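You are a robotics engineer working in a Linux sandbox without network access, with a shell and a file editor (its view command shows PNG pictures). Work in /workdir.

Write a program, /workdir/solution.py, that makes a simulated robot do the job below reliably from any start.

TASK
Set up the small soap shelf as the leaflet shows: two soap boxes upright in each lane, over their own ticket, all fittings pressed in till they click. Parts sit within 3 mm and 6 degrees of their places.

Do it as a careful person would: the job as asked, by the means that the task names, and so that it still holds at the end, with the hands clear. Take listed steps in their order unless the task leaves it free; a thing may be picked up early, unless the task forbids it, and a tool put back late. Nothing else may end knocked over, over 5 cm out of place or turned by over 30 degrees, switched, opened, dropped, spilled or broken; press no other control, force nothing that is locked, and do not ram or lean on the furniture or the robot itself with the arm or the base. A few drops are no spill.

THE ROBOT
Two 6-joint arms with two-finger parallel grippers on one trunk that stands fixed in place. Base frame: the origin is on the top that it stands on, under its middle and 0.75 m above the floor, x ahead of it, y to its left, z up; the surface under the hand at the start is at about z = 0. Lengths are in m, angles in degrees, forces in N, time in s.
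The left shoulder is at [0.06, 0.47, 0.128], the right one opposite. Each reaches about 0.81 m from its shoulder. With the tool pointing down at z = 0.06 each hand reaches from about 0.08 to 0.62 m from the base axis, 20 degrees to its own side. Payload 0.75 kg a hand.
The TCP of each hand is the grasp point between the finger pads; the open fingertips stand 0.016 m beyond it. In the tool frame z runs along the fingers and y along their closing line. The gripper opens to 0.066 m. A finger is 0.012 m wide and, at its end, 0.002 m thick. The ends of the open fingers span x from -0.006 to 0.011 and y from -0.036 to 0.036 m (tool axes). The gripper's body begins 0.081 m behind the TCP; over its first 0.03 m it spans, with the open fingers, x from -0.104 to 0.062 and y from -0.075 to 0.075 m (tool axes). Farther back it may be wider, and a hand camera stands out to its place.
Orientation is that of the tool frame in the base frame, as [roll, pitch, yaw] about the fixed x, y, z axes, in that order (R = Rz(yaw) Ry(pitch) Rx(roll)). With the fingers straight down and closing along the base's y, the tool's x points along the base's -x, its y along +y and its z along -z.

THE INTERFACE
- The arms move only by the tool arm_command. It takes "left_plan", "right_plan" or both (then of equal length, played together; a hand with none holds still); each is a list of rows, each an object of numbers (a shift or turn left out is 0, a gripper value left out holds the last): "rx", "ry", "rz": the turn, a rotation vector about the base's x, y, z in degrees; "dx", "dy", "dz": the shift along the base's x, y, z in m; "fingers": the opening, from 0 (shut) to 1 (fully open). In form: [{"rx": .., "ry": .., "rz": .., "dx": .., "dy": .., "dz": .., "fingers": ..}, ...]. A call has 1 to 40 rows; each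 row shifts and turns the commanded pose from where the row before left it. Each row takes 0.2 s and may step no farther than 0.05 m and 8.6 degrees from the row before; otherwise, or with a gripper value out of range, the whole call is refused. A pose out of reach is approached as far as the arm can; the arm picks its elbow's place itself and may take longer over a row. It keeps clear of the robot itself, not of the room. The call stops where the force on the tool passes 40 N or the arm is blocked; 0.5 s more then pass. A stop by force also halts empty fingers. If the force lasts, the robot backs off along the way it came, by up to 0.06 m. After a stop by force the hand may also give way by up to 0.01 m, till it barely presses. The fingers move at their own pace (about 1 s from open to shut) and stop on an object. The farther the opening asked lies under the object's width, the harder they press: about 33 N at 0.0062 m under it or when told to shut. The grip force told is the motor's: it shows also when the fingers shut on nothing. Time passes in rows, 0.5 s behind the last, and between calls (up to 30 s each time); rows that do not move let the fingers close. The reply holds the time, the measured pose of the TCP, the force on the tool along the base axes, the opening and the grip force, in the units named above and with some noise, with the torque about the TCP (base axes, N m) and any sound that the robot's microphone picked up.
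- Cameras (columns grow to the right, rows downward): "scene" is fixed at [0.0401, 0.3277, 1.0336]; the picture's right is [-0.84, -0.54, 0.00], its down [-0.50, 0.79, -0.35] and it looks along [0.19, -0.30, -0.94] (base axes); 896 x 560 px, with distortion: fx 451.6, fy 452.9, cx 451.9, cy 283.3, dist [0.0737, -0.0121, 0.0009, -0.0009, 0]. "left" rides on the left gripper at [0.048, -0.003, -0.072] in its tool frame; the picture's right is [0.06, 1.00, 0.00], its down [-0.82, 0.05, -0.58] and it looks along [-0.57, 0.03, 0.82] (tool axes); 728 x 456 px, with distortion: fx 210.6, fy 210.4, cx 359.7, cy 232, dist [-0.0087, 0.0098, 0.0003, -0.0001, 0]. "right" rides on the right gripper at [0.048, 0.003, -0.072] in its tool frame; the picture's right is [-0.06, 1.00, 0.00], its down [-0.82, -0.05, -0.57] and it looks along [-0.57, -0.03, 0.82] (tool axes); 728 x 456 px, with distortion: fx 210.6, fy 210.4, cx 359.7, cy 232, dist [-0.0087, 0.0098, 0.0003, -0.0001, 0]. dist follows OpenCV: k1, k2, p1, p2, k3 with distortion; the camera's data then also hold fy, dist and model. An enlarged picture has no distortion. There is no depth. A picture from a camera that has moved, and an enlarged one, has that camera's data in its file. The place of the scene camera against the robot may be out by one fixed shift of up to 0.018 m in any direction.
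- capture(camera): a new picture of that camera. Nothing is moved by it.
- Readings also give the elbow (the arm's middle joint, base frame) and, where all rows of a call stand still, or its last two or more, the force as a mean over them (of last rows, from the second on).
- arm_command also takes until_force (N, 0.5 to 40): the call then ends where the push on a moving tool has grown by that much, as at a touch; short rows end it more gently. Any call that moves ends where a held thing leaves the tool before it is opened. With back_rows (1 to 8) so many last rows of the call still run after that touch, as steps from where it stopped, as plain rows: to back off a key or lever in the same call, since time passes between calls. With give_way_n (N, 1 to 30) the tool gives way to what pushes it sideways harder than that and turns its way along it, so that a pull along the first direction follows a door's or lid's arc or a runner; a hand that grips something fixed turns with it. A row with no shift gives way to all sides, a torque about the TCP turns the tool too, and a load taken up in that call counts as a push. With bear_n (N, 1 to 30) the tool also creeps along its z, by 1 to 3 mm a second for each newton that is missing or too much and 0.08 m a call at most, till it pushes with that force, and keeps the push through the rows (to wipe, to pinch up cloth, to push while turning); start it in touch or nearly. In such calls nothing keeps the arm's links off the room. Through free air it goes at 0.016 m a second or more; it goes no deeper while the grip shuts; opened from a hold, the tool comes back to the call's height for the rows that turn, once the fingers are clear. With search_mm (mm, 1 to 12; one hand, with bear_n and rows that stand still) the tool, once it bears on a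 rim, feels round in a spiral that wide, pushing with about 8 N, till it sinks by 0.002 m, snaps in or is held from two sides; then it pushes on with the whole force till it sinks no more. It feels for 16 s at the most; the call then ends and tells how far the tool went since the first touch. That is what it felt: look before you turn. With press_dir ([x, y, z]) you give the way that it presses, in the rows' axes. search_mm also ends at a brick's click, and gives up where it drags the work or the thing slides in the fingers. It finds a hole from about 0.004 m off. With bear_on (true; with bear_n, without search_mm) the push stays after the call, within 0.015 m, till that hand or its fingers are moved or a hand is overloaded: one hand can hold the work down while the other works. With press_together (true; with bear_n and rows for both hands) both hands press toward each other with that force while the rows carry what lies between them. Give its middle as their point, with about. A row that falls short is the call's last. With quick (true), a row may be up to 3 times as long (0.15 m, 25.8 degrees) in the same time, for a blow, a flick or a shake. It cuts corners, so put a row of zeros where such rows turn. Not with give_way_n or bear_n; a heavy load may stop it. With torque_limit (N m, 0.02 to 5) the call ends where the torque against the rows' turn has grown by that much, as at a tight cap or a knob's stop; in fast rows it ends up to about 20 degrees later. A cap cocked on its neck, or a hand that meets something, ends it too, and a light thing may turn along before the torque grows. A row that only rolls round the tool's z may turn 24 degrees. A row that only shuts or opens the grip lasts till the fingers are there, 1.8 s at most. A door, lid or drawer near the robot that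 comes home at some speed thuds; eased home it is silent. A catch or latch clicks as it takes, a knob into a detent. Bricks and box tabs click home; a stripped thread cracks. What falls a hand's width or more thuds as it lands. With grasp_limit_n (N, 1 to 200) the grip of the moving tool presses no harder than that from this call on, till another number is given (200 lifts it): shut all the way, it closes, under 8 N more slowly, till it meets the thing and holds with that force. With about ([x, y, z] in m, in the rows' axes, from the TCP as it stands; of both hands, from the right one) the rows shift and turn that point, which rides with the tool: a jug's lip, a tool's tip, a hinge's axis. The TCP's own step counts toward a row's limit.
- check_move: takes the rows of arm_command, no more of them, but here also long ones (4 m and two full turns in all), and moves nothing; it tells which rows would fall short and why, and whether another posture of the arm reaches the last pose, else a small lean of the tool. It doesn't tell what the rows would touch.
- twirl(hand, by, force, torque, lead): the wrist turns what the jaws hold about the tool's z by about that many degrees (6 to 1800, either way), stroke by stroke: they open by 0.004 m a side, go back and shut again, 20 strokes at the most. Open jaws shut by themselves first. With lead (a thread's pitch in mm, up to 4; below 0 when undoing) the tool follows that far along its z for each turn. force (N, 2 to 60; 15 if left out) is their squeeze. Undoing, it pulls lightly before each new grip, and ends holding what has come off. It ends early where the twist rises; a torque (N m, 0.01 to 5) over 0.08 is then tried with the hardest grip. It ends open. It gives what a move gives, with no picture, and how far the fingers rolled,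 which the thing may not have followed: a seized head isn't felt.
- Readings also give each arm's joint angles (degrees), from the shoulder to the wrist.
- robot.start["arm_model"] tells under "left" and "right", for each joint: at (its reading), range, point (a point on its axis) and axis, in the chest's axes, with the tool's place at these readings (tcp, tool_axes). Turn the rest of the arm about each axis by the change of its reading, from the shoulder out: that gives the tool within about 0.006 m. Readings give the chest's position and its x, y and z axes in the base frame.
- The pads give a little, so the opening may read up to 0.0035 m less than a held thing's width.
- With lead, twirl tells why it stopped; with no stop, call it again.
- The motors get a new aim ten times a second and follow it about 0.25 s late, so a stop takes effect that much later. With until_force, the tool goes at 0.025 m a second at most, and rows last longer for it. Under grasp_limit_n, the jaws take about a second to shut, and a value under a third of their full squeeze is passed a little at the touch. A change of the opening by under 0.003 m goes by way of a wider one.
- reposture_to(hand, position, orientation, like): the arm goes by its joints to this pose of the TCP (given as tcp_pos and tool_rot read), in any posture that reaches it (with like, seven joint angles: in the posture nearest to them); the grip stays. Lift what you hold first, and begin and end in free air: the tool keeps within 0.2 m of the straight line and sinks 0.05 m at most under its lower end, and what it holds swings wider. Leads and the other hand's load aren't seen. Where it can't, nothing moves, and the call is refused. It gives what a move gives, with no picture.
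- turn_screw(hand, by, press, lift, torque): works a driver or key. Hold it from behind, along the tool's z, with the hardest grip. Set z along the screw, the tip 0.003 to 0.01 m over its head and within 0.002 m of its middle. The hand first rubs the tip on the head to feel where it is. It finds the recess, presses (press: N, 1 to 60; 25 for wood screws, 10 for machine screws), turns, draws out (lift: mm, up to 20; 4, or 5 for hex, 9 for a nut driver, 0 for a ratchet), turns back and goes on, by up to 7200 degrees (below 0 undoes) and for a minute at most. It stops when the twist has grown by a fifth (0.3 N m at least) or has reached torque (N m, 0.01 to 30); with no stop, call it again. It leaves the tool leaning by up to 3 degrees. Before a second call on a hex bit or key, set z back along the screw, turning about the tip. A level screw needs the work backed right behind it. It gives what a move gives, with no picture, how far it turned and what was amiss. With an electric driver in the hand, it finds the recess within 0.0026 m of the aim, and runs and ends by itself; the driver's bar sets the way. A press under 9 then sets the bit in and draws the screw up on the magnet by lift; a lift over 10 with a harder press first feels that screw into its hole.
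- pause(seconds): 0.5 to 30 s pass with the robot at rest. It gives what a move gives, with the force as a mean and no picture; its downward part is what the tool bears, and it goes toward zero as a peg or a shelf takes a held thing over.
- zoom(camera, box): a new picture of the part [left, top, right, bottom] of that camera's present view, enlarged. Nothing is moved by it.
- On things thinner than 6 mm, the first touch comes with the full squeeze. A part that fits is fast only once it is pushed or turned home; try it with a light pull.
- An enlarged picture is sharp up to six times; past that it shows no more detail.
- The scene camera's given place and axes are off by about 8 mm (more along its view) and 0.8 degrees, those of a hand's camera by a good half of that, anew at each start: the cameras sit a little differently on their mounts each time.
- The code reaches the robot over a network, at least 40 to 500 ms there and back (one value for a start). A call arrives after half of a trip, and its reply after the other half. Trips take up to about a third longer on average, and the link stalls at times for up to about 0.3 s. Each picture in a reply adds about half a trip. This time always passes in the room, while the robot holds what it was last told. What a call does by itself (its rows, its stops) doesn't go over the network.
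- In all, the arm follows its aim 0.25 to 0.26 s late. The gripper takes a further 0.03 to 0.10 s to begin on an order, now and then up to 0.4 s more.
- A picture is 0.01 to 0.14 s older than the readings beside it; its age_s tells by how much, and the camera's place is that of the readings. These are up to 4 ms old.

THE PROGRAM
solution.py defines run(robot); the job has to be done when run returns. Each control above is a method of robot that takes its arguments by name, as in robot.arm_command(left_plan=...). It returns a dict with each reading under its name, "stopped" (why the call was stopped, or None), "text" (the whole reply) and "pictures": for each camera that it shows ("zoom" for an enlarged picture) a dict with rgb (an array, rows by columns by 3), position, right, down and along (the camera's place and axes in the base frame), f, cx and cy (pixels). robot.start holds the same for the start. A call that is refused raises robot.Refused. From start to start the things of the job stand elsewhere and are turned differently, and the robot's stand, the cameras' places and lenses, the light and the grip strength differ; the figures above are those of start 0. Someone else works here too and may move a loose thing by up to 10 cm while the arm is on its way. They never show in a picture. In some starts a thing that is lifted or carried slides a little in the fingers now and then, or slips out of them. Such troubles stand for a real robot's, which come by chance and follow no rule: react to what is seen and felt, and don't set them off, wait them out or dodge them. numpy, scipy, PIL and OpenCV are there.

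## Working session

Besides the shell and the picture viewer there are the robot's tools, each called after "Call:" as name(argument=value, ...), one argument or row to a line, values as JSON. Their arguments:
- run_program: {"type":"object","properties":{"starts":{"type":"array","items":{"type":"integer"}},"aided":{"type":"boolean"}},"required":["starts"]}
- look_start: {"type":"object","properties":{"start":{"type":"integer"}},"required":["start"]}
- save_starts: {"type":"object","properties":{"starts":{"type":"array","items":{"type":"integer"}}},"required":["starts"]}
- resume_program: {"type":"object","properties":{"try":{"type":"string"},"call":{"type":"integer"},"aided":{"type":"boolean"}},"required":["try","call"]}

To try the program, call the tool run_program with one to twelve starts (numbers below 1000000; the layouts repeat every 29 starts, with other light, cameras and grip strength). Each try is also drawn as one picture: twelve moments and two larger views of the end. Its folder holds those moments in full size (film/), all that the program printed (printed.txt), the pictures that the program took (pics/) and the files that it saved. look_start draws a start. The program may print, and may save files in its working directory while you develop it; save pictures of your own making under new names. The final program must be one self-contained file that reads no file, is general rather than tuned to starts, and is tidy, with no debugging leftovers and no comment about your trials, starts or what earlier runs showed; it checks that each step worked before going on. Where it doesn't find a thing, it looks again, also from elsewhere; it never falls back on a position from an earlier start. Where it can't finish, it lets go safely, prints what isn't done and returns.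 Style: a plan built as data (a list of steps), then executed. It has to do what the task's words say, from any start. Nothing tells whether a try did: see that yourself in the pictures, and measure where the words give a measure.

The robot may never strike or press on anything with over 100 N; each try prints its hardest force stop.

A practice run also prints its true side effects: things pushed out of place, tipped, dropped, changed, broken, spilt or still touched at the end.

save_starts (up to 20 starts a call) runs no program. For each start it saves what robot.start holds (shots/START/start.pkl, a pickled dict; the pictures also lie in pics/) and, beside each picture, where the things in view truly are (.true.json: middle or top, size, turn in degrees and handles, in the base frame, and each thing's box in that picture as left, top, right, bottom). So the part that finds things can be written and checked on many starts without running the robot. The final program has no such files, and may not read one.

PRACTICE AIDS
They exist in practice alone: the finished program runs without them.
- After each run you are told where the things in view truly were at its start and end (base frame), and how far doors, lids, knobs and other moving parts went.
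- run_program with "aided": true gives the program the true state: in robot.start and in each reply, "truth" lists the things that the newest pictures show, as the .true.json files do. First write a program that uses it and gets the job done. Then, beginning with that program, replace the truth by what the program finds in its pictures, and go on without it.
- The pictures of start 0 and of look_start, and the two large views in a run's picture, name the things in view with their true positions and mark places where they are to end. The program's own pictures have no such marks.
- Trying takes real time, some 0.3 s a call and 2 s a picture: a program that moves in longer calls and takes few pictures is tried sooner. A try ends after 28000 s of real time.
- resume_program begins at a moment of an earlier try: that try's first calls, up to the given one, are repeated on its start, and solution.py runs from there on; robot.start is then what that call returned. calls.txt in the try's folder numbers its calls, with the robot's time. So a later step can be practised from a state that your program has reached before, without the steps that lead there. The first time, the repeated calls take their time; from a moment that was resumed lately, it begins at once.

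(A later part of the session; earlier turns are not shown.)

Call:
run_program(
  starts=[65,66,67,68,69,70,71,72],
  aided=true,
)

```text
start 65: the program ran to its end; ended at 1117 s after 618 calls; force stops 0; side effects: none; picture: runs/047_start65/film.png
truly, at the start (base frame, m): slotted shelf base middle [0.179, -0.008, 0.011], turned -84.0 degrees; lavender soap box middle [0.233, -0.398, 0.026], turned -168.0 degrees; lavender soap box middle [0.235, -0.306, 0.026], turned -115.0 degrees; olive soap box middle [0.564, -0.259, 0.026], turned -179.0 degrees; olive soap box middle [0.505, -0.408, 0.026], turned 174.0 degrees; orange soap box middle [0.401, -0.309, 0.026], turned -155.0 degrees; orange soap box middle [0.387, -0.032, 0.026], turned -6.0 degrees; lane divider middle [0.306, 0.357, 0.023], turned -90.0 degrees; lane divider middle [0.235, 0.197, 0.023], turned 93.0 degrees; lane divider middle [0.345, 0.309, 0.023], turned -94.0 degrees; lane divider middle [0.55, 0.372, 0.023], turned -110.0 degrees; front fence middle [0.447, 0.212, 0.014], turned -6.0 degrees; back stop middle [0.446, 0.318, 0.028], turned -4.0 degrees; lavender price ticket middle [0.327, -0.143, 0.016], turned -75.0 degrees; front fence middle [0.301, 0.498, 0.014], turned 74.0 degrees; back stop middle [0.434, 0.385, 0.028], turned 83.0 degrees
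truly, at the end (base frame, m): slotted shelf base middle [0.179, -0.008, 0.011], turned -84.0 degrees; lavender soap box middle [0.151, 0.074, 0.047], turned -84.0 degrees; lavender soap box middle [0.184, 0.078, 0.047], turned -85.0 degrees; olive soap box middle [0.159, -0.01, 0.047], turned -84.0 degrees; olive soap box middle [0.192, -0.007, 0.047], turned -84.0 degrees; orange soap box middle [0.168, -0.093, 0.047], turned -84.0 degrees; orange soap box middle [0.201, -0.09, 0.047], turned 95.0 degrees; lane divider middle [0.188, 0.035, 0.037], turned -84.0 degrees; lane divider middle [0.205, -0.132, 0.037], turned -85.0 degrees; lane divider middle [0.197, -0.048, 0.037], turned -84.0 degrees; lane divider middle [0.18, 0.119, 0.037], turned -84.0 degrees; front fence middle [0.135, 0.072, 0.028], turned -84.0 degrees; back stop middle [0.215, 0.08, 0.042], turned -85.0 degrees; lavender price ticket middle [0.106, 0.069, 0.03], turned -85.0 degrees; front fence middle [0.143, -0.011, 0.028], turned 96.0 degrees; back stop middle [0.223, -0.003, 0.042], turned -85.0 degrees
At the olive box at 0, -18 mm on the base: stopped in row 9 (right hand): the held thing left the tool.
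At the olive box at 0, -18 mm on the base: the olive box has slid in the fingers.
At the olive box at 0, 13.5 mm on the base: the olive box sits askew between the fingers.
20 of 20 parts are in place.
cpu 126

start 66: the program ran to its end; ended at 1609 s after 787 calls; force stops 0; side effects: none; picture: runs/047_start66/film.png
truly, at the start (base frame, m): slotted shelf base middle [0.34, -0.032, 0.011], turned -86.0 degrees; lavender soap box middle [0.189, -0.137, 0.026], turned 133.0 degrees; lavender soap box middle [0.137, 0.067, 0.026], turned -73.0 degrees; olive soap box middle [0.513, -0.272, 0.026], turned -132.0 degrees; olive soap box middle [0.417, -0.29, 0.026], turned -46.0 degrees; orange soap box middle [0.255, -0.359, 0.026], turned -61.0 degrees; orange soap box middle [0.218, -0.261, 0.026], turned 15.0 degrees; lane divider middle [0.232, 0.425, 0.023], turned -65.0 degrees; lane divider middle [0.141, 0.185, 0.023], turned 44.0 degrees; lane divider middle [0.221, 0.318, 0.023], turned -66.0 degrees; lane divider middle [0.458, 0.351, 0.023], turned -177.0 degrees; front fence middle [0.386, 0.351, 0.014], turned -84.0 degrees; back stop middle [0.64, 0.394, 0.028], turned -4.0 degrees; lavender price ticket middle [0.329, 0.188, 0.016], turned -113.0 degrees; front fence middle [0.412, 0.185, 0.014], turned -171.0 degrees; back stop middle [0.539, 0.321, 0.028], turned 128.0 degrees
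truly, at the end (base frame, m): slotted shelf base middle [0.34, -0.032, 0.011], turned -86.0 degrees; lavender soap box middle [0.347, 0.052, 0.047], turned 95.0 degrees; lavender soap box middle [0.315, 0.049, 0.047], turned -86.0 degrees; olive soap box middle [0.354, -0.032, 0.047], turned -86.0 degrees; olive soap box middle [0.321, -0.034, 0.047], turned 94.0 degrees; orange soap box middle [0.36, -0.115, 0.047], turned 93.0 degrees; orange soap box middle [0.327, -0.117, 0.047], turned 93.0 degrees; lane divider middle [0.362, -0.157, 0.037], turned -87.0 degrees; lane divider middle [0.346, 0.094, 0.037], turned 94.0 degrees; lane divider middle [0.351, 0.011, 0.037], turned -86.0 degrees; lane divider middle [0.356, -0.073, 0.037], turned -86.0 degrees; front fence middle [0.299, 0.049, 0.028], turned -86.0 degrees; back stop middle [0.39, -0.113, 0.042], turned -87.0 degrees; lavender price ticket middle [0.27, 0.048, 0.03], turned -86.0 degrees; front fence middle [0.304, -0.034, 0.028], turned 94.0 degrees; back stop middle [0.384, -0.029, 0.042], turned -86.0 degrees
At the back stop at 84, 44.4 mm on the base: the back stop has slid in the fingers.
At the flag at 134, -65 mm on the base: the flag has slid in the fingers.
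At the flag at 134, -65 mm on the base: the flag is not where it was.
At the flag at 134, -65 mm on the base: the flag is not where it was.
At the flag at 134, -65 mm on the base: the flag is not where it was.
At the flag at 134, -65 mm on the base: the flag is not where it was.
At the flag at 134, -65 mm on the base: the flag is not where it was.
At the flag at 134, -65 mm on the base: the flag is not where it was.
At the flag at 134, -65 mm on the base: the flag is not where it was.
At the flag at 134, -65 mm on the base: the flag is not where it was.
20 of 20 parts are in place.
cpu 300

start 67: the program ran to its end; ended at 1196 s after 607 calls; force stops 0; side effects: none; picture: runs/047_start67/film.png
truly, at the start (base frame, m): slotted shelf base middle [0.394, 0.167, 0.011], turned -88.0 degrees; lavender soap box middle [0.122, -0.251, 0.026], turned 34.0 degrees; lavender soap box middle [0.344, -0.149, 0.026], turned 178.0 degrees; olive soap box middle [0.269, -0.253, 0.026], turned 44.0 degrees; olive soap box middle [0.495, -0.062, 0.026], turned -119.0 degrees; orange soap box middle [0.148, -0.034, 0.026], turned -137.0 degrees; orange soap box middle [0.247, -0.103, 0.026], turned -10.0 degrees; lane divider middle [0.236, 0.381, 0.023], turned 166.0 degrees; lane divider middle [0.217, 0.151, 0.023], turned -9.0 degrees; lane divider middle [0.336, 0.451, 0.023], turned 104.0 degrees; lane divider middle [0.513, 0.49, 0.023], turned 14.0 degrees; front fence middle [0.446, 0.388, 0.014], turned -59.0 degrees; back stop middle [0.359, 0.359, 0.028], turned -5.0 degrees; lavender price ticket middle [0.517, 0.287, 0.016], turned -101.0 degrees; front fence middle [0.399, 0.63, 0.014], turned 100.0 degrees; back stop middle [0.597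, 0.614, 0.028], turned -20.0 degrees
truly, at the end (base frame, m): slotted shelf base middle [0.394, 0.167, 0.011], turned -88.0 degrees; lavender soap box middle [0.373, 0.25, 0.047], turned 92.0 degrees; lavender soap box middle [0.406, 0.251, 0.047], turned -88.0 degrees; olive soap box middle [0.409, 0.168, 0.047], turned 92.0 degrees; olive soap box middle [0.375, 0.166, 0.047], turned -88.0 degrees; orange soap box middle [0.379, 0.082, 0.047], turned -88.0 degrees; orange soap box middle [0.412, 0.085, 0.047], turned -88.0 degrees; lane divider middle [0.409, 0.126, 0.037], turned -88.0 degrees; lane divider middle [0.406, 0.21, 0.037], turned 92.0 degrees; lane divider middle [0.403, 0.294, 0.037], turned 92.0 degrees; lane divider middle [0.413, 0.042, 0.037], turned 92.0 degrees; front fence middle [0.358, 0.166, 0.028], turned 93.0 degrees; back stop middle [0.435, 0.253, 0.042], turned -88.0 degrees; lavender price ticket middle [0.517, 0.287, 0.016], turned -101.0 degrees; front fence middle [0.361, 0.082, 0.028], turned 92.0 degrees; back stop middle [0.438, 0.169, 0.042], turned -88.0 degrees
At the olive box at 0, -18 mm on the base: the olive box is not where it was.
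At the back stop at 84, 44.4 mm on the base: no back stop can be brought to its place.
At the back stop at 84, 44.4 mm on the base: no back stop can be brought to its place.
At the back stop at 84, 44.4 mm on the base: no back stop can be brought to its place.
At the back stop at 84, 44.4 mm on the base: no back stop can be brought to its place.
At the back stop at 84, 44.4 mm on the base: no back stop can be brought to its place.
At the back stop at 84, 44.4 mm on the base: no back stop can be brought to its place.
At the back stop at 84, 44.4 mm on the base: no back stop can be brought to its place.
At the back stop at 84, 44.4 mm on the base: no back stop can be brought to its place.
At the back stop at 84, 44.4 mm on the base: no back stop can be brought to its place.
At the back stop at 84, 44.4 mm on the base: no back stop can be brought to its place.
Giving up: the back stop at 84, 44.4 mm on the base could not be placed.
Not done: the back stop at 84, 44.4 mm on the base.
Not done: the lavender ticket at -84, -64.7 mm on the base.
Not done: the olive ticket at 0, -64.7 mm on the base.
Not done: the orange ticket at 84, -64.7 mm on the base.
Not done: the flag at 134, -65 mm on the base.
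15 of 20 parts are in place.
cpu 158

start 68: the program ran to its end; ended at 1347 s after 662 calls; force stops 0; side effects: none; picture: runs/047_start68/film.png
truly, at the start (base frame, m): slotted shelf base middle [0.328, 0.0, 0.011], turned -90.0 degrees; lavender soap box middle [0.4, -0.404, 0.026], turned 19.0 degrees; lavender soap box middle [0.184, -0.111, 0.026], turned -160.0 degrees; olive soap box middle [0.276, -0.274, 0.026], turned 118.0 degrees; olive soap box middle [0.274, -0.426, 0.026], turned 62.0 degrees; orange soap box middle [0.074, -0.172, 0.026], turned 170.0 degrees; orange soap box middle [0.561, -0.3, 0.026], turned 84.0 degrees; lane divider middle [0.438, 0.502, 0.023], turned -38.0 degrees; lane divider middle [0.303, 0.232, 0.023], turned 69.0 degrees; lane divider middle [0.561, 0.284, 0.023], turned -138.0 degrees; lane divider middle [0.202, 0.39, 0.023], turned -70.0 degrees; front fence middle [0.178, 0.031, 0.014], turned -71.0 degrees; back stop middle [0.582, 0.401, 0.028], turned 63.0 degrees; lavender price ticket middle [0.46, 0.266, 0.016], turned 126.0 degrees; front fence middle [0.315, 0.435, 0.014], turned -13.0 degrees; back stop middle [0.085, 0.09, 0.028], turned -94.0 degrees
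truly, at the end (base frame, m): slotted shelf base middle [0.328, 0.0, 0.011], turned -90.0 degrees; lavender soap box middle [0.343, 0.086, 0.047], turned -91.0 degrees; lavender soap box middle [0.311, 0.084, 0.047], turned -90.0 degrees; olive soap box middle [0.31, 0.0, 0.047], turned 90.0 degrees; olive soap box middle [0.341, 0.0, 0.047], turned -89.0 degrees; orange soap box middle [0.31, -0.084, 0.047], turned 90.0 degrees; orange soap box middle [0.342, -0.083, 0.047], turned -90.0 degrees; lane divider middle [0.342, -0.042, 0.037], turned -90.0 degrees; lane divider middle [0.342, 0.126, 0.037], turned 90.0 degrees; lane divider middle [0.342, -0.126, 0.037], turned -90.0 degrees; lane divider middle [0.342, 0.042, 0.037], turned -90.0 degrees; front fence middle [0.292, 0.084, 0.028], turned -89.0 degrees; back stop middle [0.372, -0.084, 0.042], turned -90.0 degrees; lavender price ticket middle [0.263, 0.084, 0.029], turned -90.0 degrees; front fence middle [0.292, 0.0, 0.028], turned -90.0 degrees; back stop middle [0.373, 0.084, 0.042], turned -90.0 degrees
At the lavender box at -84, -18 mm on the base: the hand has met something on its way down.
At the olive box at 0, 13.5 mm on the base: the olive box has slid in the fingers.
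At the olive box at 0, 13.5 mm on the base: stopped in row 1 (right hand): the held thing left the tool.
At the olive box at 0, 13.5 mm on the base: stopped in row 10 (left hand): the held thing left the tool.
At the orange box at 84, 13.5 mm on the base: the orange box has slid in the fingers.
At the flag at 134, -65 mm on the base: the flag has slid in the fingers.
20 of 20 parts are in place.
cpu 127

start 69: the program ran to its end; ended at 1156 s after 642 calls; force stops 0; side effects: none; picture: runs/047_start69/film.png
truly, at the start (base frame, m): slotted shelf base middle [0.378, 0.05, 0.011], turned -90.0 degrees; lavender soap box middle [0.506, -0.371, 0.026], turned 176.0 degrees; lavender soap box middle [0.294, -0.18, 0.026], turned 110.0 degrees; olive soap box middle [0.4, -0.285, 0.026], turned -80.0 degrees; olive soap box middle [0.499, -0.166, 0.026], turned 67.0 degrees; orange soap box middle [0.167, -0.2, 0.026], turned -106.0 degrees; orange soap box middle [0.204, -0.059, 0.026], turned -101.0 degrees; lane divider middle [0.229, 0.254, 0.023], turned -95.0 degrees; lane divider middle [0.329, 0.297, 0.023], turned -83.0 degrees; lane divider middle [0.272, 0.399, 0.023], turned -114.0 degrees; lane divider middle [0.209, 0.166, 0.023], turned 87.0 degrees; front fence middle [0.666, 0.497, 0.014], turned 56.0 degrees; back stop middle [0.334, 0.533, 0.028], turned -23.0 degrees; lavender price ticket middle [0.464, 0.263, 0.016], turned 44.0 degrees; front fence middle [0.453, 0.341, 0.014], turned 70.0 degrees; back stop middle [0.22, 0.475, 0.028], turned 44.0 degrees
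truly, at the end (base frame, m): slotted shelf base middle [0.378, 0.05, 0.011], turned -90.0 degrees; lavender soap box middle [0.392, 0.133, 0.047], turned 90.0 degrees; lavender soap box middle [0.36, 0.133, 0.047], turned 91.0 degrees; olive soap box middle [0.359, 0.052, 0.047], turned 89.0 degrees; olive soap box middle [0.391, 0.051, 0.047], turned 88.0 degrees; orange soap box middle [0.36, -0.033, 0.047], turned -90.0 degrees; orange soap box middle [0.392, -0.034, 0.047], turned 90.0 degrees; lane divider middle [0.392, -0.076, 0.037], turned 90.0 degrees; lane divider middle [0.392, 0.008, 0.037], turned 90.0 degrees; lane divider middle [0.392, 0.176, 0.037], turned -90.0 degrees; lane divider middle [0.392, 0.092, 0.037], turned 90.0 degrees; front fence middle [0.342, -0.034, 0.028], turned -90.0 degrees; back stop middle [0.422, 0.05, 0.042], turned -90.0 degrees; lavender price ticket middle [0.313, 0.134, 0.03], turned -90.0 degrees; front fence middle [0.342, 0.05, 0.028], turned -90.0 degrees; back stop middle [0.422, -0.034, 0.042], turned -90.0 degrees
At the lavender box at -84, 13.5 mm on the base: the lavender box sits askew between the fingers.
At the back stop at 84, 44.4 mm on the base: the back stop does not click.
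At the olive ticket at 0, -64.7 mm on the base: the olive ticket has slid in the fingers.
At the flag at 134, -65 mm on the base: the flag has slid in the fingers.
20 of 20 parts are in place.
cpu 143

start 70: the program ran to its end; ended at 1065 s after 621 calls; force stops 0; side effects: none; picture: runs/047_start70/film.png
truly, at the start (base frame, m): slotted shelf base middle [0.355, 0.091, 0.011], turned -95.0 degrees; lavender soap box middle [0.171, -0.037, 0.026], turned -72.0 degrees; lavender soap box middle [0.321, -0.157, 0.026], turned -70.0 degrees; olive soap box middle [0.319, -0.369, 0.026], turned 128.0 degrees; olive soap box middle [0.233, -0.173, 0.026], turned -97.0 degrees; orange soap box middle [0.431, -0.26, 0.026], turned 60.0 degrees; orange soap box middle [0.439, -0.177, 0.026], turned 6.0 degrees; lane divider middle [0.391, 0.323, 0.023], turned 111.0 degrees; lane divider middle [0.232, 0.284, 0.023], turned 98.0 degrees; lane divider middle [0.241, 0.395, 0.023], turned -35.0 degrees; lane divider middle [0.447, 0.425, 0.023], turned 6.0 degrees; front fence middle [0.569, 0.499, 0.014], turned 72.0 degrees; back stop middle [0.513, 0.384, 0.028], turned 170.0 degrees; lavender price ticket middle [0.491, 0.109, 0.016], turned -69.0 degrees; back stop middle [0.491, 0.313, 0.028], turned -18.0 degrees; olive price ticket middle [0.487, 0.037, 0.016], turned 102.0 degrees
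truly, at the end (base frame, m): slotted shelf base middle [0.354, 0.091, 0.011], turned -95.0 degrees; lavender soap box middle [0.345, 0.176, 0.047], turned -95.0 degrees; lavender soap box middle [0.376, 0.174, 0.047], turned -95.0 degrees; olive soap box middle [0.369, 0.089, 0.047], turned -95.0 degrees; olive soap box middle [0.336, 0.093, 0.047], turned 85.0 degrees; orange soap box middle [0.328, 0.009, 0.047], turned 85.0 degrees; orange soap box middle [0.359, 0.007, 0.047], turned -97.0 degrees; lane divider middle [0.357, -0.036, 0.037], turned -95.0 degrees; lane divider middle [0.365, 0.048, 0.037], turned 85.0 degrees; lane divider middle [0.38, 0.215, 0.037], turned -95.0 degrees; lane divider middle [0.372, 0.131, 0.037], turned 85.0 degrees; front fence middle [0.319, 0.094, 0.028], turned -95.0 degrees; back stop middle [0.399, 0.087, 0.042], turned -95.0 degrees; lavender price ticket middle [0.297, 0.18, 0.03], turned -95.0 degrees; front fence middle [0.326, 0.178, 0.028], turned -95.0 degrees; back stop middle [0.391, 0.003, 0.042], turned -95.0 degrees
At the flag at 134, -65 mm on the base: the flag has met the rim of its slot.
20 of 20 parts are in place.
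cpu 129

start 71: the program ran to its end; ended at 1163 s after 649 calls; force stops 0; side effects: none; picture: runs/047_start71/film.png
truly, at the start (base frame, m): slotted shelf base middle [0.364, 0.001, 0.011], turned -89.0 degrees; lavender soap box middle [0.291, -0.265, 0.026], turned 30.0 degrees; lavender soap box middle [0.455, -0.311, 0.026], turned 62.0 degrees; olive soap box middle [0.616, -0.308, 0.026], turned 85.0 degrees; olive soap box middle [0.405, -0.454, 0.026], turned 174.0 degrees; orange soap box middle [0.146, -0.117, 0.026], turned 5.0 degrees; orange soap box middle [0.44, -0.22, 0.026], turned -4.0 degrees; lane divider middle [0.339, 0.232, 0.023], turned -112.0 degrees; lane divider middle [0.27, 0.38, 0.023], turned -157.0 degrees; lane divider middle [0.176, 0.19, 0.023], turned -27.0 degrees; lane divider middle [0.369, 0.43, 0.023], turned 54.0 degrees; front fence middle [0.619, 0.415, 0.014], turned 61.0 degrees; back stop middle [0.441, 0.235, 0.028], turned -67.0 degrees; lavender price ticket middle [0.407, 0.314, 0.016], turned 98.0 degrees; front fence middle [0.517, 0.331, 0.014], turned 8.0 degrees; back stop middle [0.653, 0.273, 0.028], turned -69.0 degrees
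truly, at the end (base frame, m): slotted shelf base middle [0.364, 0.001, 0.011], turned -89.0 degrees; lavender soap box middle [0.345, 0.086, 0.047], turned -89.0 degrees; lavender soap box middle [0.378, 0.085, 0.047], turned 91.0 degrees; olive soap box middle [0.345, 0.003, 0.047], turned 91.0 degrees; olive soap box middle [0.378, 0.003, 0.047], turned -88.0 degrees; orange soap box middle [0.378, -0.081, 0.047], turned 91.0 degrees; orange soap box middle [0.346, -0.082, 0.047], turned 90.0 degrees; lane divider middle [0.377, 0.127, 0.037], turned -89.0 degrees; lane divider middle [0.379, -0.041, 0.037], turned 91.0 degrees; lane divider middle [0.379, -0.125, 0.037], turned -90.0 degrees; lane divider middle [0.378, 0.043, 0.037], turned 91.0 degrees; front fence middle [0.329, -0.083, 0.028], turned -89.0 degrees; back stop middle [0.408, 0.086, 0.042], turned -90.0 degrees; lavender price ticket middle [0.299, 0.085, 0.03], turned -89.0 degrees; front fence middle [0.328, 0.001, 0.028], turned -89.0 degrees; back stop middle [0.409, -0.082, 0.042], turned -89.0 degrees
At the lavender box at -84, 13.5 mm on the base: the lavender box has slid in the fingers.
At the orange box at 84, 13.5 mm on the base: the orange box has slid in the fingers.
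At the back stop at 84, 44.4 mm on the base: the back stop has slid in the fingers.
At the olive ticket at 0, -64.7 mm on the base: the olive ticket is not where it was.
20 of 20 parts are in place.
cpu 156

start 72: the program ran to its end; ended at 1188 s after 607 calls; force stops 0; side effects: none; picture: runs/047_start72/film.png
truly, at the start (base frame, m): slotted shelf base middle [0.378, 0.0, 0.011], turned -90.0 degrees; lavender soap box middle [0.479, -0.325, 0.026], turned -12.0 degrees; lavender soap box middle [0.435, -0.242, 0.026], turned 9.0 degrees; olive soap box middle [0.218, -0.453, 0.026], turned 155.0 degrees; olive soap box middle [0.256, -0.299, 0.026], turned -19.0 degrees; orange soap box middle [0.324, -0.398, 0.026], turned -134.0 degrees; orange soap box middle [0.203, -0.187, 0.026], turned -138.0 degrees; lane divider middle [0.201, 0.263, 0.023], turned -131.0 degrees; lane divider middle [0.499, 0.518, 0.023], turned 125.0 degrees; lane divider middle [0.365, 0.263, 0.023], turned -96.0 degrees; lane divider middle [0.225, 0.375, 0.023], turned 78.0 degrees; front fence middle [0.634, 0.271, 0.014], turned 75.0 degrees; back stop middle [0.487, 0.225, 0.028], turned -170.0 degrees; lavender price ticket middle [0.369, 0.343, 0.016], turned -151.0 degrees; front fence middle [0.331, 0.432, 0.014], turned 86.0 degrees; back stop middle [0.211, 0.146, 0.028], turned -152.0 degrees
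truly, at the end (base frame, m): slotted shelf base middle [0.378, 0.0, 0.011], turned -90.0 degrees; lavender soap box middle [0.392, 0.084, 0.047], turned 91.0 degrees; lavender soap box middle [0.359, 0.084, 0.047], turned -90.0 degrees; olive soap box middle [0.391, 0.0, 0.047], turned 88.0 degrees; olive soap box middle [0.358, 0.0, 0.047], turned 90.0 degrees; orange soap box middle [0.392, -0.084, 0.047], turned -91.0 degrees; orange soap box middle [0.359, -0.083, 0.047], turned -90.0 degrees; lane divider middle [0.392, 0.126, 0.037], turned -90.0 degrees; lane divider middle [0.392, -0.042, 0.037], turned 90.0 degrees; lane divider middle [0.392, -0.126, 0.037], turned 90.0 degrees; lane divider middle [0.392, 0.042, 0.037], turned 90.0 degrees; front fence middle [0.342, -0.084, 0.028], turned -90.0 degrees; back stop middle [0.422, 0.0, 0.042], turned -90.0 degrees; lavender price ticket middle [0.313, 0.084, 0.03], turned -90.0 degrees; front fence middle [0.342, 0.084, 0.028], turned 90.0 degrees; back stop middle [0.422, 0.084, 0.042], turned -90.0 degrees
20 of 20 parts are in place.
cpu 102
```

```bash
cd /workdir; cp -r src /tmp/src_047; ls runs | tail -12; wc -l src/*; cat src/b_parts.py
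```

```text
043_start64
044_start60
045_start60
046_start64
047_start65
047_start66
047_start67
047_start68
047_start69
047_start70
047_start71
047_start72
     7 src/0_head.txt
   225 src/a_geometry.py
   187 src/b_parts.py
   284 src/c_vision.py
   242 src/d_arm.py
    72 src/e_base.py
   202 src/f_find.py
   133 src/g_world.py
   389 src/h_plan.py
   472 src/i_job.py
  2213 total
# ---------------------------------------------------------------- the kit (mm)
# Each part has its origin under its middle and its front toward -y; so has the base.

@dataclass(frozen=True)
class Grip:
    axis: int               # of the part, along which the fingers close
    tips: tuple             # where the middle between the fingertips goes
    width: float            # of the part there
    opening: float          # of the fingers on the way in
    cost: float = 0.0
    along: tuple = (0, 0, -1)       # how the fingers point, give or take a tilt

    @property
    def least(self):
        """The opening under which shut fingers are empty."""
        return self.width - min(4, 0.8 * self.width)


@dataclass(frozen=True, eq=False)
class Kind:
    name: str
    colour: str
    count: int
    shape: Shape
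    grips: list
    two_faced: bool         # whether it is the same after half a turn

    def traces(self, eye):
        return [(*self.shape.outline(eye), self.colour)]

    @property
    def height(self):
        return self.shape.corners[:, 2].max() / MM

    def rests(self):
        """The ways in which it can lie that look different."""
        found = []
        for rest in self.shape.rests:
            up = rest[2, :3]
            twins = [up * (-1, -1, 1)] * self.two_faced + [-up] * (len(self.shape.corners) == 8)
            if not any(np.allclose(twin, other[2, :3], atol=0.01) for twin in twins for other in found):
                found.append(rest)
        return found


@dataclass(eq=False)
class Thing:
    kind: Kind
    pose: np.ndarray
    fitted: bool = False    # whether it is in its place on the shelf

    @property
    def body(self):
        return self.kind.shape, self.pose

    @property
    def middle(self):
        return apply(self.pose, self.kind.shape.middle)

    @property
    def upright(self):
        return self.pose[2, 2] > 0.99


ROUND = 0.6
LANES = {"lavender": -84, "olive": 0, "orange": 84}
DIVIDER = Kind(
    "divider", "white", 4,
    Shape([block(both(7), both(58), (0, 7), ROUND),
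           prism([(-58, 6), (58, 6)] + arc((48, 36), 10, 0, 90, 4) + arc((-48, 36), 10, 90, 180, 4),
                 both(1.5), 0, ROUND)]),
    [Grip(0, (0, y, 18), 3, 22, abs(y) / 30) for y in (0, -15, 15, -30, 30)], True)
FENCE = Kind(
    "front fence", "blue", 3,
    Shape([block(both(26), both(7), (0, 7), ROUND), block(both(34), both(1.5), (7, 27), ROUND)]),
    [Grip(1, (x, 0, 11), 3, 22, abs(x) / 15) for x in (0, -12, 12)], True)
STOP = Kind(
    "back stop", "red", 3,
    Shape([block(both(22), both(14), (0, 7), ROUND), block(both(22), (-14, -11), (6, 56), ROUND),
           prism([(-12, 6), (14, 6), (14, 40), (-12, 53)], both(2), 0, ROUND)]),
    [Grip(0, (0, 7.5, 29), 4, 20), Grip(0, (0, 9, 37), 4, 20, 0.5), Grip(1, (0, 0, 26), 28, 46, 1.5),
     Grip(1, (-14, -12.5, 40), 3, 22, 1.5), Grip(1, (14, -12.5, 40), 3, 22, 1.5)], False)
FLAG = Kind(
    "flag", "yellow", 1,
    Shape([block(both(10), both(10), (0, 18), ROUND), block(both(3.9), both(3), (17, 64), ROUND),
           prism(arc((0, 82.5), 21.6, 0, 340, 18), both(1.5), 1)]),
    [Grip(1, (0, 0, 24), 6, 22), Grip(1, (0, 0, 36), 6, 24, 2.5), Grip(1, (0, 0, 50), 6, 24, 4),
     Grip(0, (0, 0, 10), 20, 38, 3)], True)
BOXES = {colour: Kind(
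    colour + " box", colour, 2, Shape([block(both(37.8), both(14.8), (0, 51.9), ROUND)]),
    [*(Grip(1, (x, 0, z), 30, 46, abs(x) / 12 + (z - 30) / 20) for x in (0, -12, 12) for z in (30, 38)),
     *(Grip(1, (x, 0, 40), 30, 38, 4 + abs(x) / 14) for x in (0, -28, 28)),
     Grip(1, (0, 0, 22), 30, 46, 0, (0, 0, 1)),
     *(Grip(2, (0, 0, 26), 52, 66, 0, (0, y, 0)) for y in (-1, 1))], True) for colour in LANES}
TICKETS = {colour: Kind(
    colour + " ticket", colour, 1,
    Shape([prism([(-8, 0), (8, 0), (8, 31), (3, 31), (-8, 9)], both(27), 0, ROUND)]),
    [Grip(0, (0, 1, 12), 54, 66), *(Grip(1, (x, 0, 5), 16, 32, 2) for x in (0, -15, 15))], False) for colour in LANES}
KINDS = [*BOXES.values(), DIVIDER, FLAG, STOP, FENCE, *TICKETS.values()]

FLOOR, SEAT, DECK, CHAMFER = 13, 14, 21, 2.5
PLATE = Shape([block(both(152), both(82), (FLOOR, DECK))], spacing=4 * MM)
BASE = Shape([block(both(156), both(86), (0, FLOOR)), *PLATE.solids], spacing=4 * MM)


# ---------------------------------------------------------------- the plan, as the leaflet shows it

@dataclass(frozen=True, eq=False)
class Step:
    kind: Kind
    place: tuple            # of the part in the base's frame
    slot: tuple             # width and length of the slot that it clicks into, if any
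    way: list               # poses that lead it there, in the frame of that place
    release: float = None   # by how much the fingers open, if not as wide as they came
    pull: list = ()         # where a fingertip goes after that, to draw the part up from behind

    @property
    def seat(self):
        return pose(np.array(self.place) * MM)

    def opening(self, grip):
        return grip.width + self.release if self.release else grip.opening

    def __str__(self):
        return f"the {self.kind.name} at {self.place[0]}, {self.place[1]} mm on the base"


def way(*stops):
    return [pose(np.array((0, back, up)) * MM) for back, up in stops]


# There is no room for a finger between two boxes: the rear one goes in leaning back on its heel,
# a little behind its place, and is then drawn forward.
ON_HEEL = pose((0, 17.5 * MM, 0), rot_x(-12 * DEG)) @ pose((0, -15 * MM, 0))
FROM_ABOVE = way((0, 52), (-0.4, 20), (-0.4, 11), (-0.4, 0))
FROM_BEHIND = way((10, 66), (9, 22), (-0.3, 11), (0, 0))
INTO_LANE = way((4.5, 60), (4.5, 44), (4.5, 30), (4, 15), (-0.3, 8), (-0.3, 0))
LEANING = [ON_HEEL @ stop for stop in way((0, 62), (0, 46), (0, 28), (0, 10), (0, 0))]
FORWARD = way((32, 58), (30, 43), (20, 42.5), (15.3, 42.5), (21, 45))

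PLAN = [
    *(Step(DIVIDER, (u, 14, SEAT), (15, 117), FROM_ABOVE) for u in (-126, -42, 42, 126)),
    *(Step(FENCE, (u, -36, SEAT), (53, 15), FROM_ABOVE) for u in LANES.values()),
    *(Step(BOXES[colour], (u, -18, DECK), None, INTO_LANE, 8) for colour, u in LANES.items()),
    *(Step(BOXES[colour], (u, 13.5, DECK), None, LEANING, 4, FORWARD) for colour, u in LANES.items()),
    *(Step(STOP, (u, 44.4, SEAT), (45, 29), FROM_BEHIND, 10) for u in LANES.values()),
    *(Step(TICKETS[colour], (u, -64.7, SEAT), (55, 16.2), FROM_ABOVE) for colour, u in LANES.items()),
    Step(FLAG, (134, -65, SEAT), (21, 21), FROM_ABOVE, 10),
]
SLOTS = [step.place[:2] + step.slot for step in PLAN if step.slot]


# ---------------------------------------------------------------- how the base looks

def slot_outline(slot, eye):
    """The border of what an eye sees of a slot's light floor."""
    middle, half, eye = np.array(slot[:2]), np.array(slot[2:]) / 2, eye / MM
    sides = {}
    for axis, sign in itertools.product((0, 1), (-1, 1)):
        edges = [(middle[axis] + sign * (half[axis] + more), z)
                 for more, z in ((0, FLOOR), (0, DECK - CHAMFER), (CHAMFER, DECK))]
        shade = [eye[axis] + (at - eye[axis]) * (eye[2] - FLOOR) / (eye[2] - z) for at, z in edges]
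        inner = int(np.argmin(np.array(shade) * sign))
        sides[axis, sign] = (*edges[inner], shade[inner])
    spans = [(sides[axis, -1][2], sides[axis, 1][2]) for axis in (0, 1)]
    if min(high - low for low, high in spans) < 4:
        return np.zeros((0, 3)), np.zeros((0, 3))
    points, outs = [], []
    for (axis, sign), (at, z, _) in sides.items():
        low, high = spans[1 - axis]
        run = np.linspace(low + 2, high - 2, int((high - low) / 3.5) + 1)
        point = np.full((len(run), 3), float(z))
        point[:, axis] = at
        point[:, 1 - axis] = eye[1 - axis] + (run - eye[1 - axis]) * (eye[2] - z) / (eye[2] - FLOOR)
        out = unit(np.cross(np.eye(3)[1 - axis], eye - point))
        points.append(point * MM)
        outs.append(out * np.sign(out[:, axis:axis + 1] * sign))
    return np.vstack(points), np.vstack(outs)


def base_traces(slots):
    """The outlines of the base's dark plate and of these empty slots."""
    def traces(eye):
        point, out = PLATE.outline(eye)
        return [(point, -out, "bright")] + [(*slot_outline(slot, eye), "bright") for slot in slots]
    return traces
```

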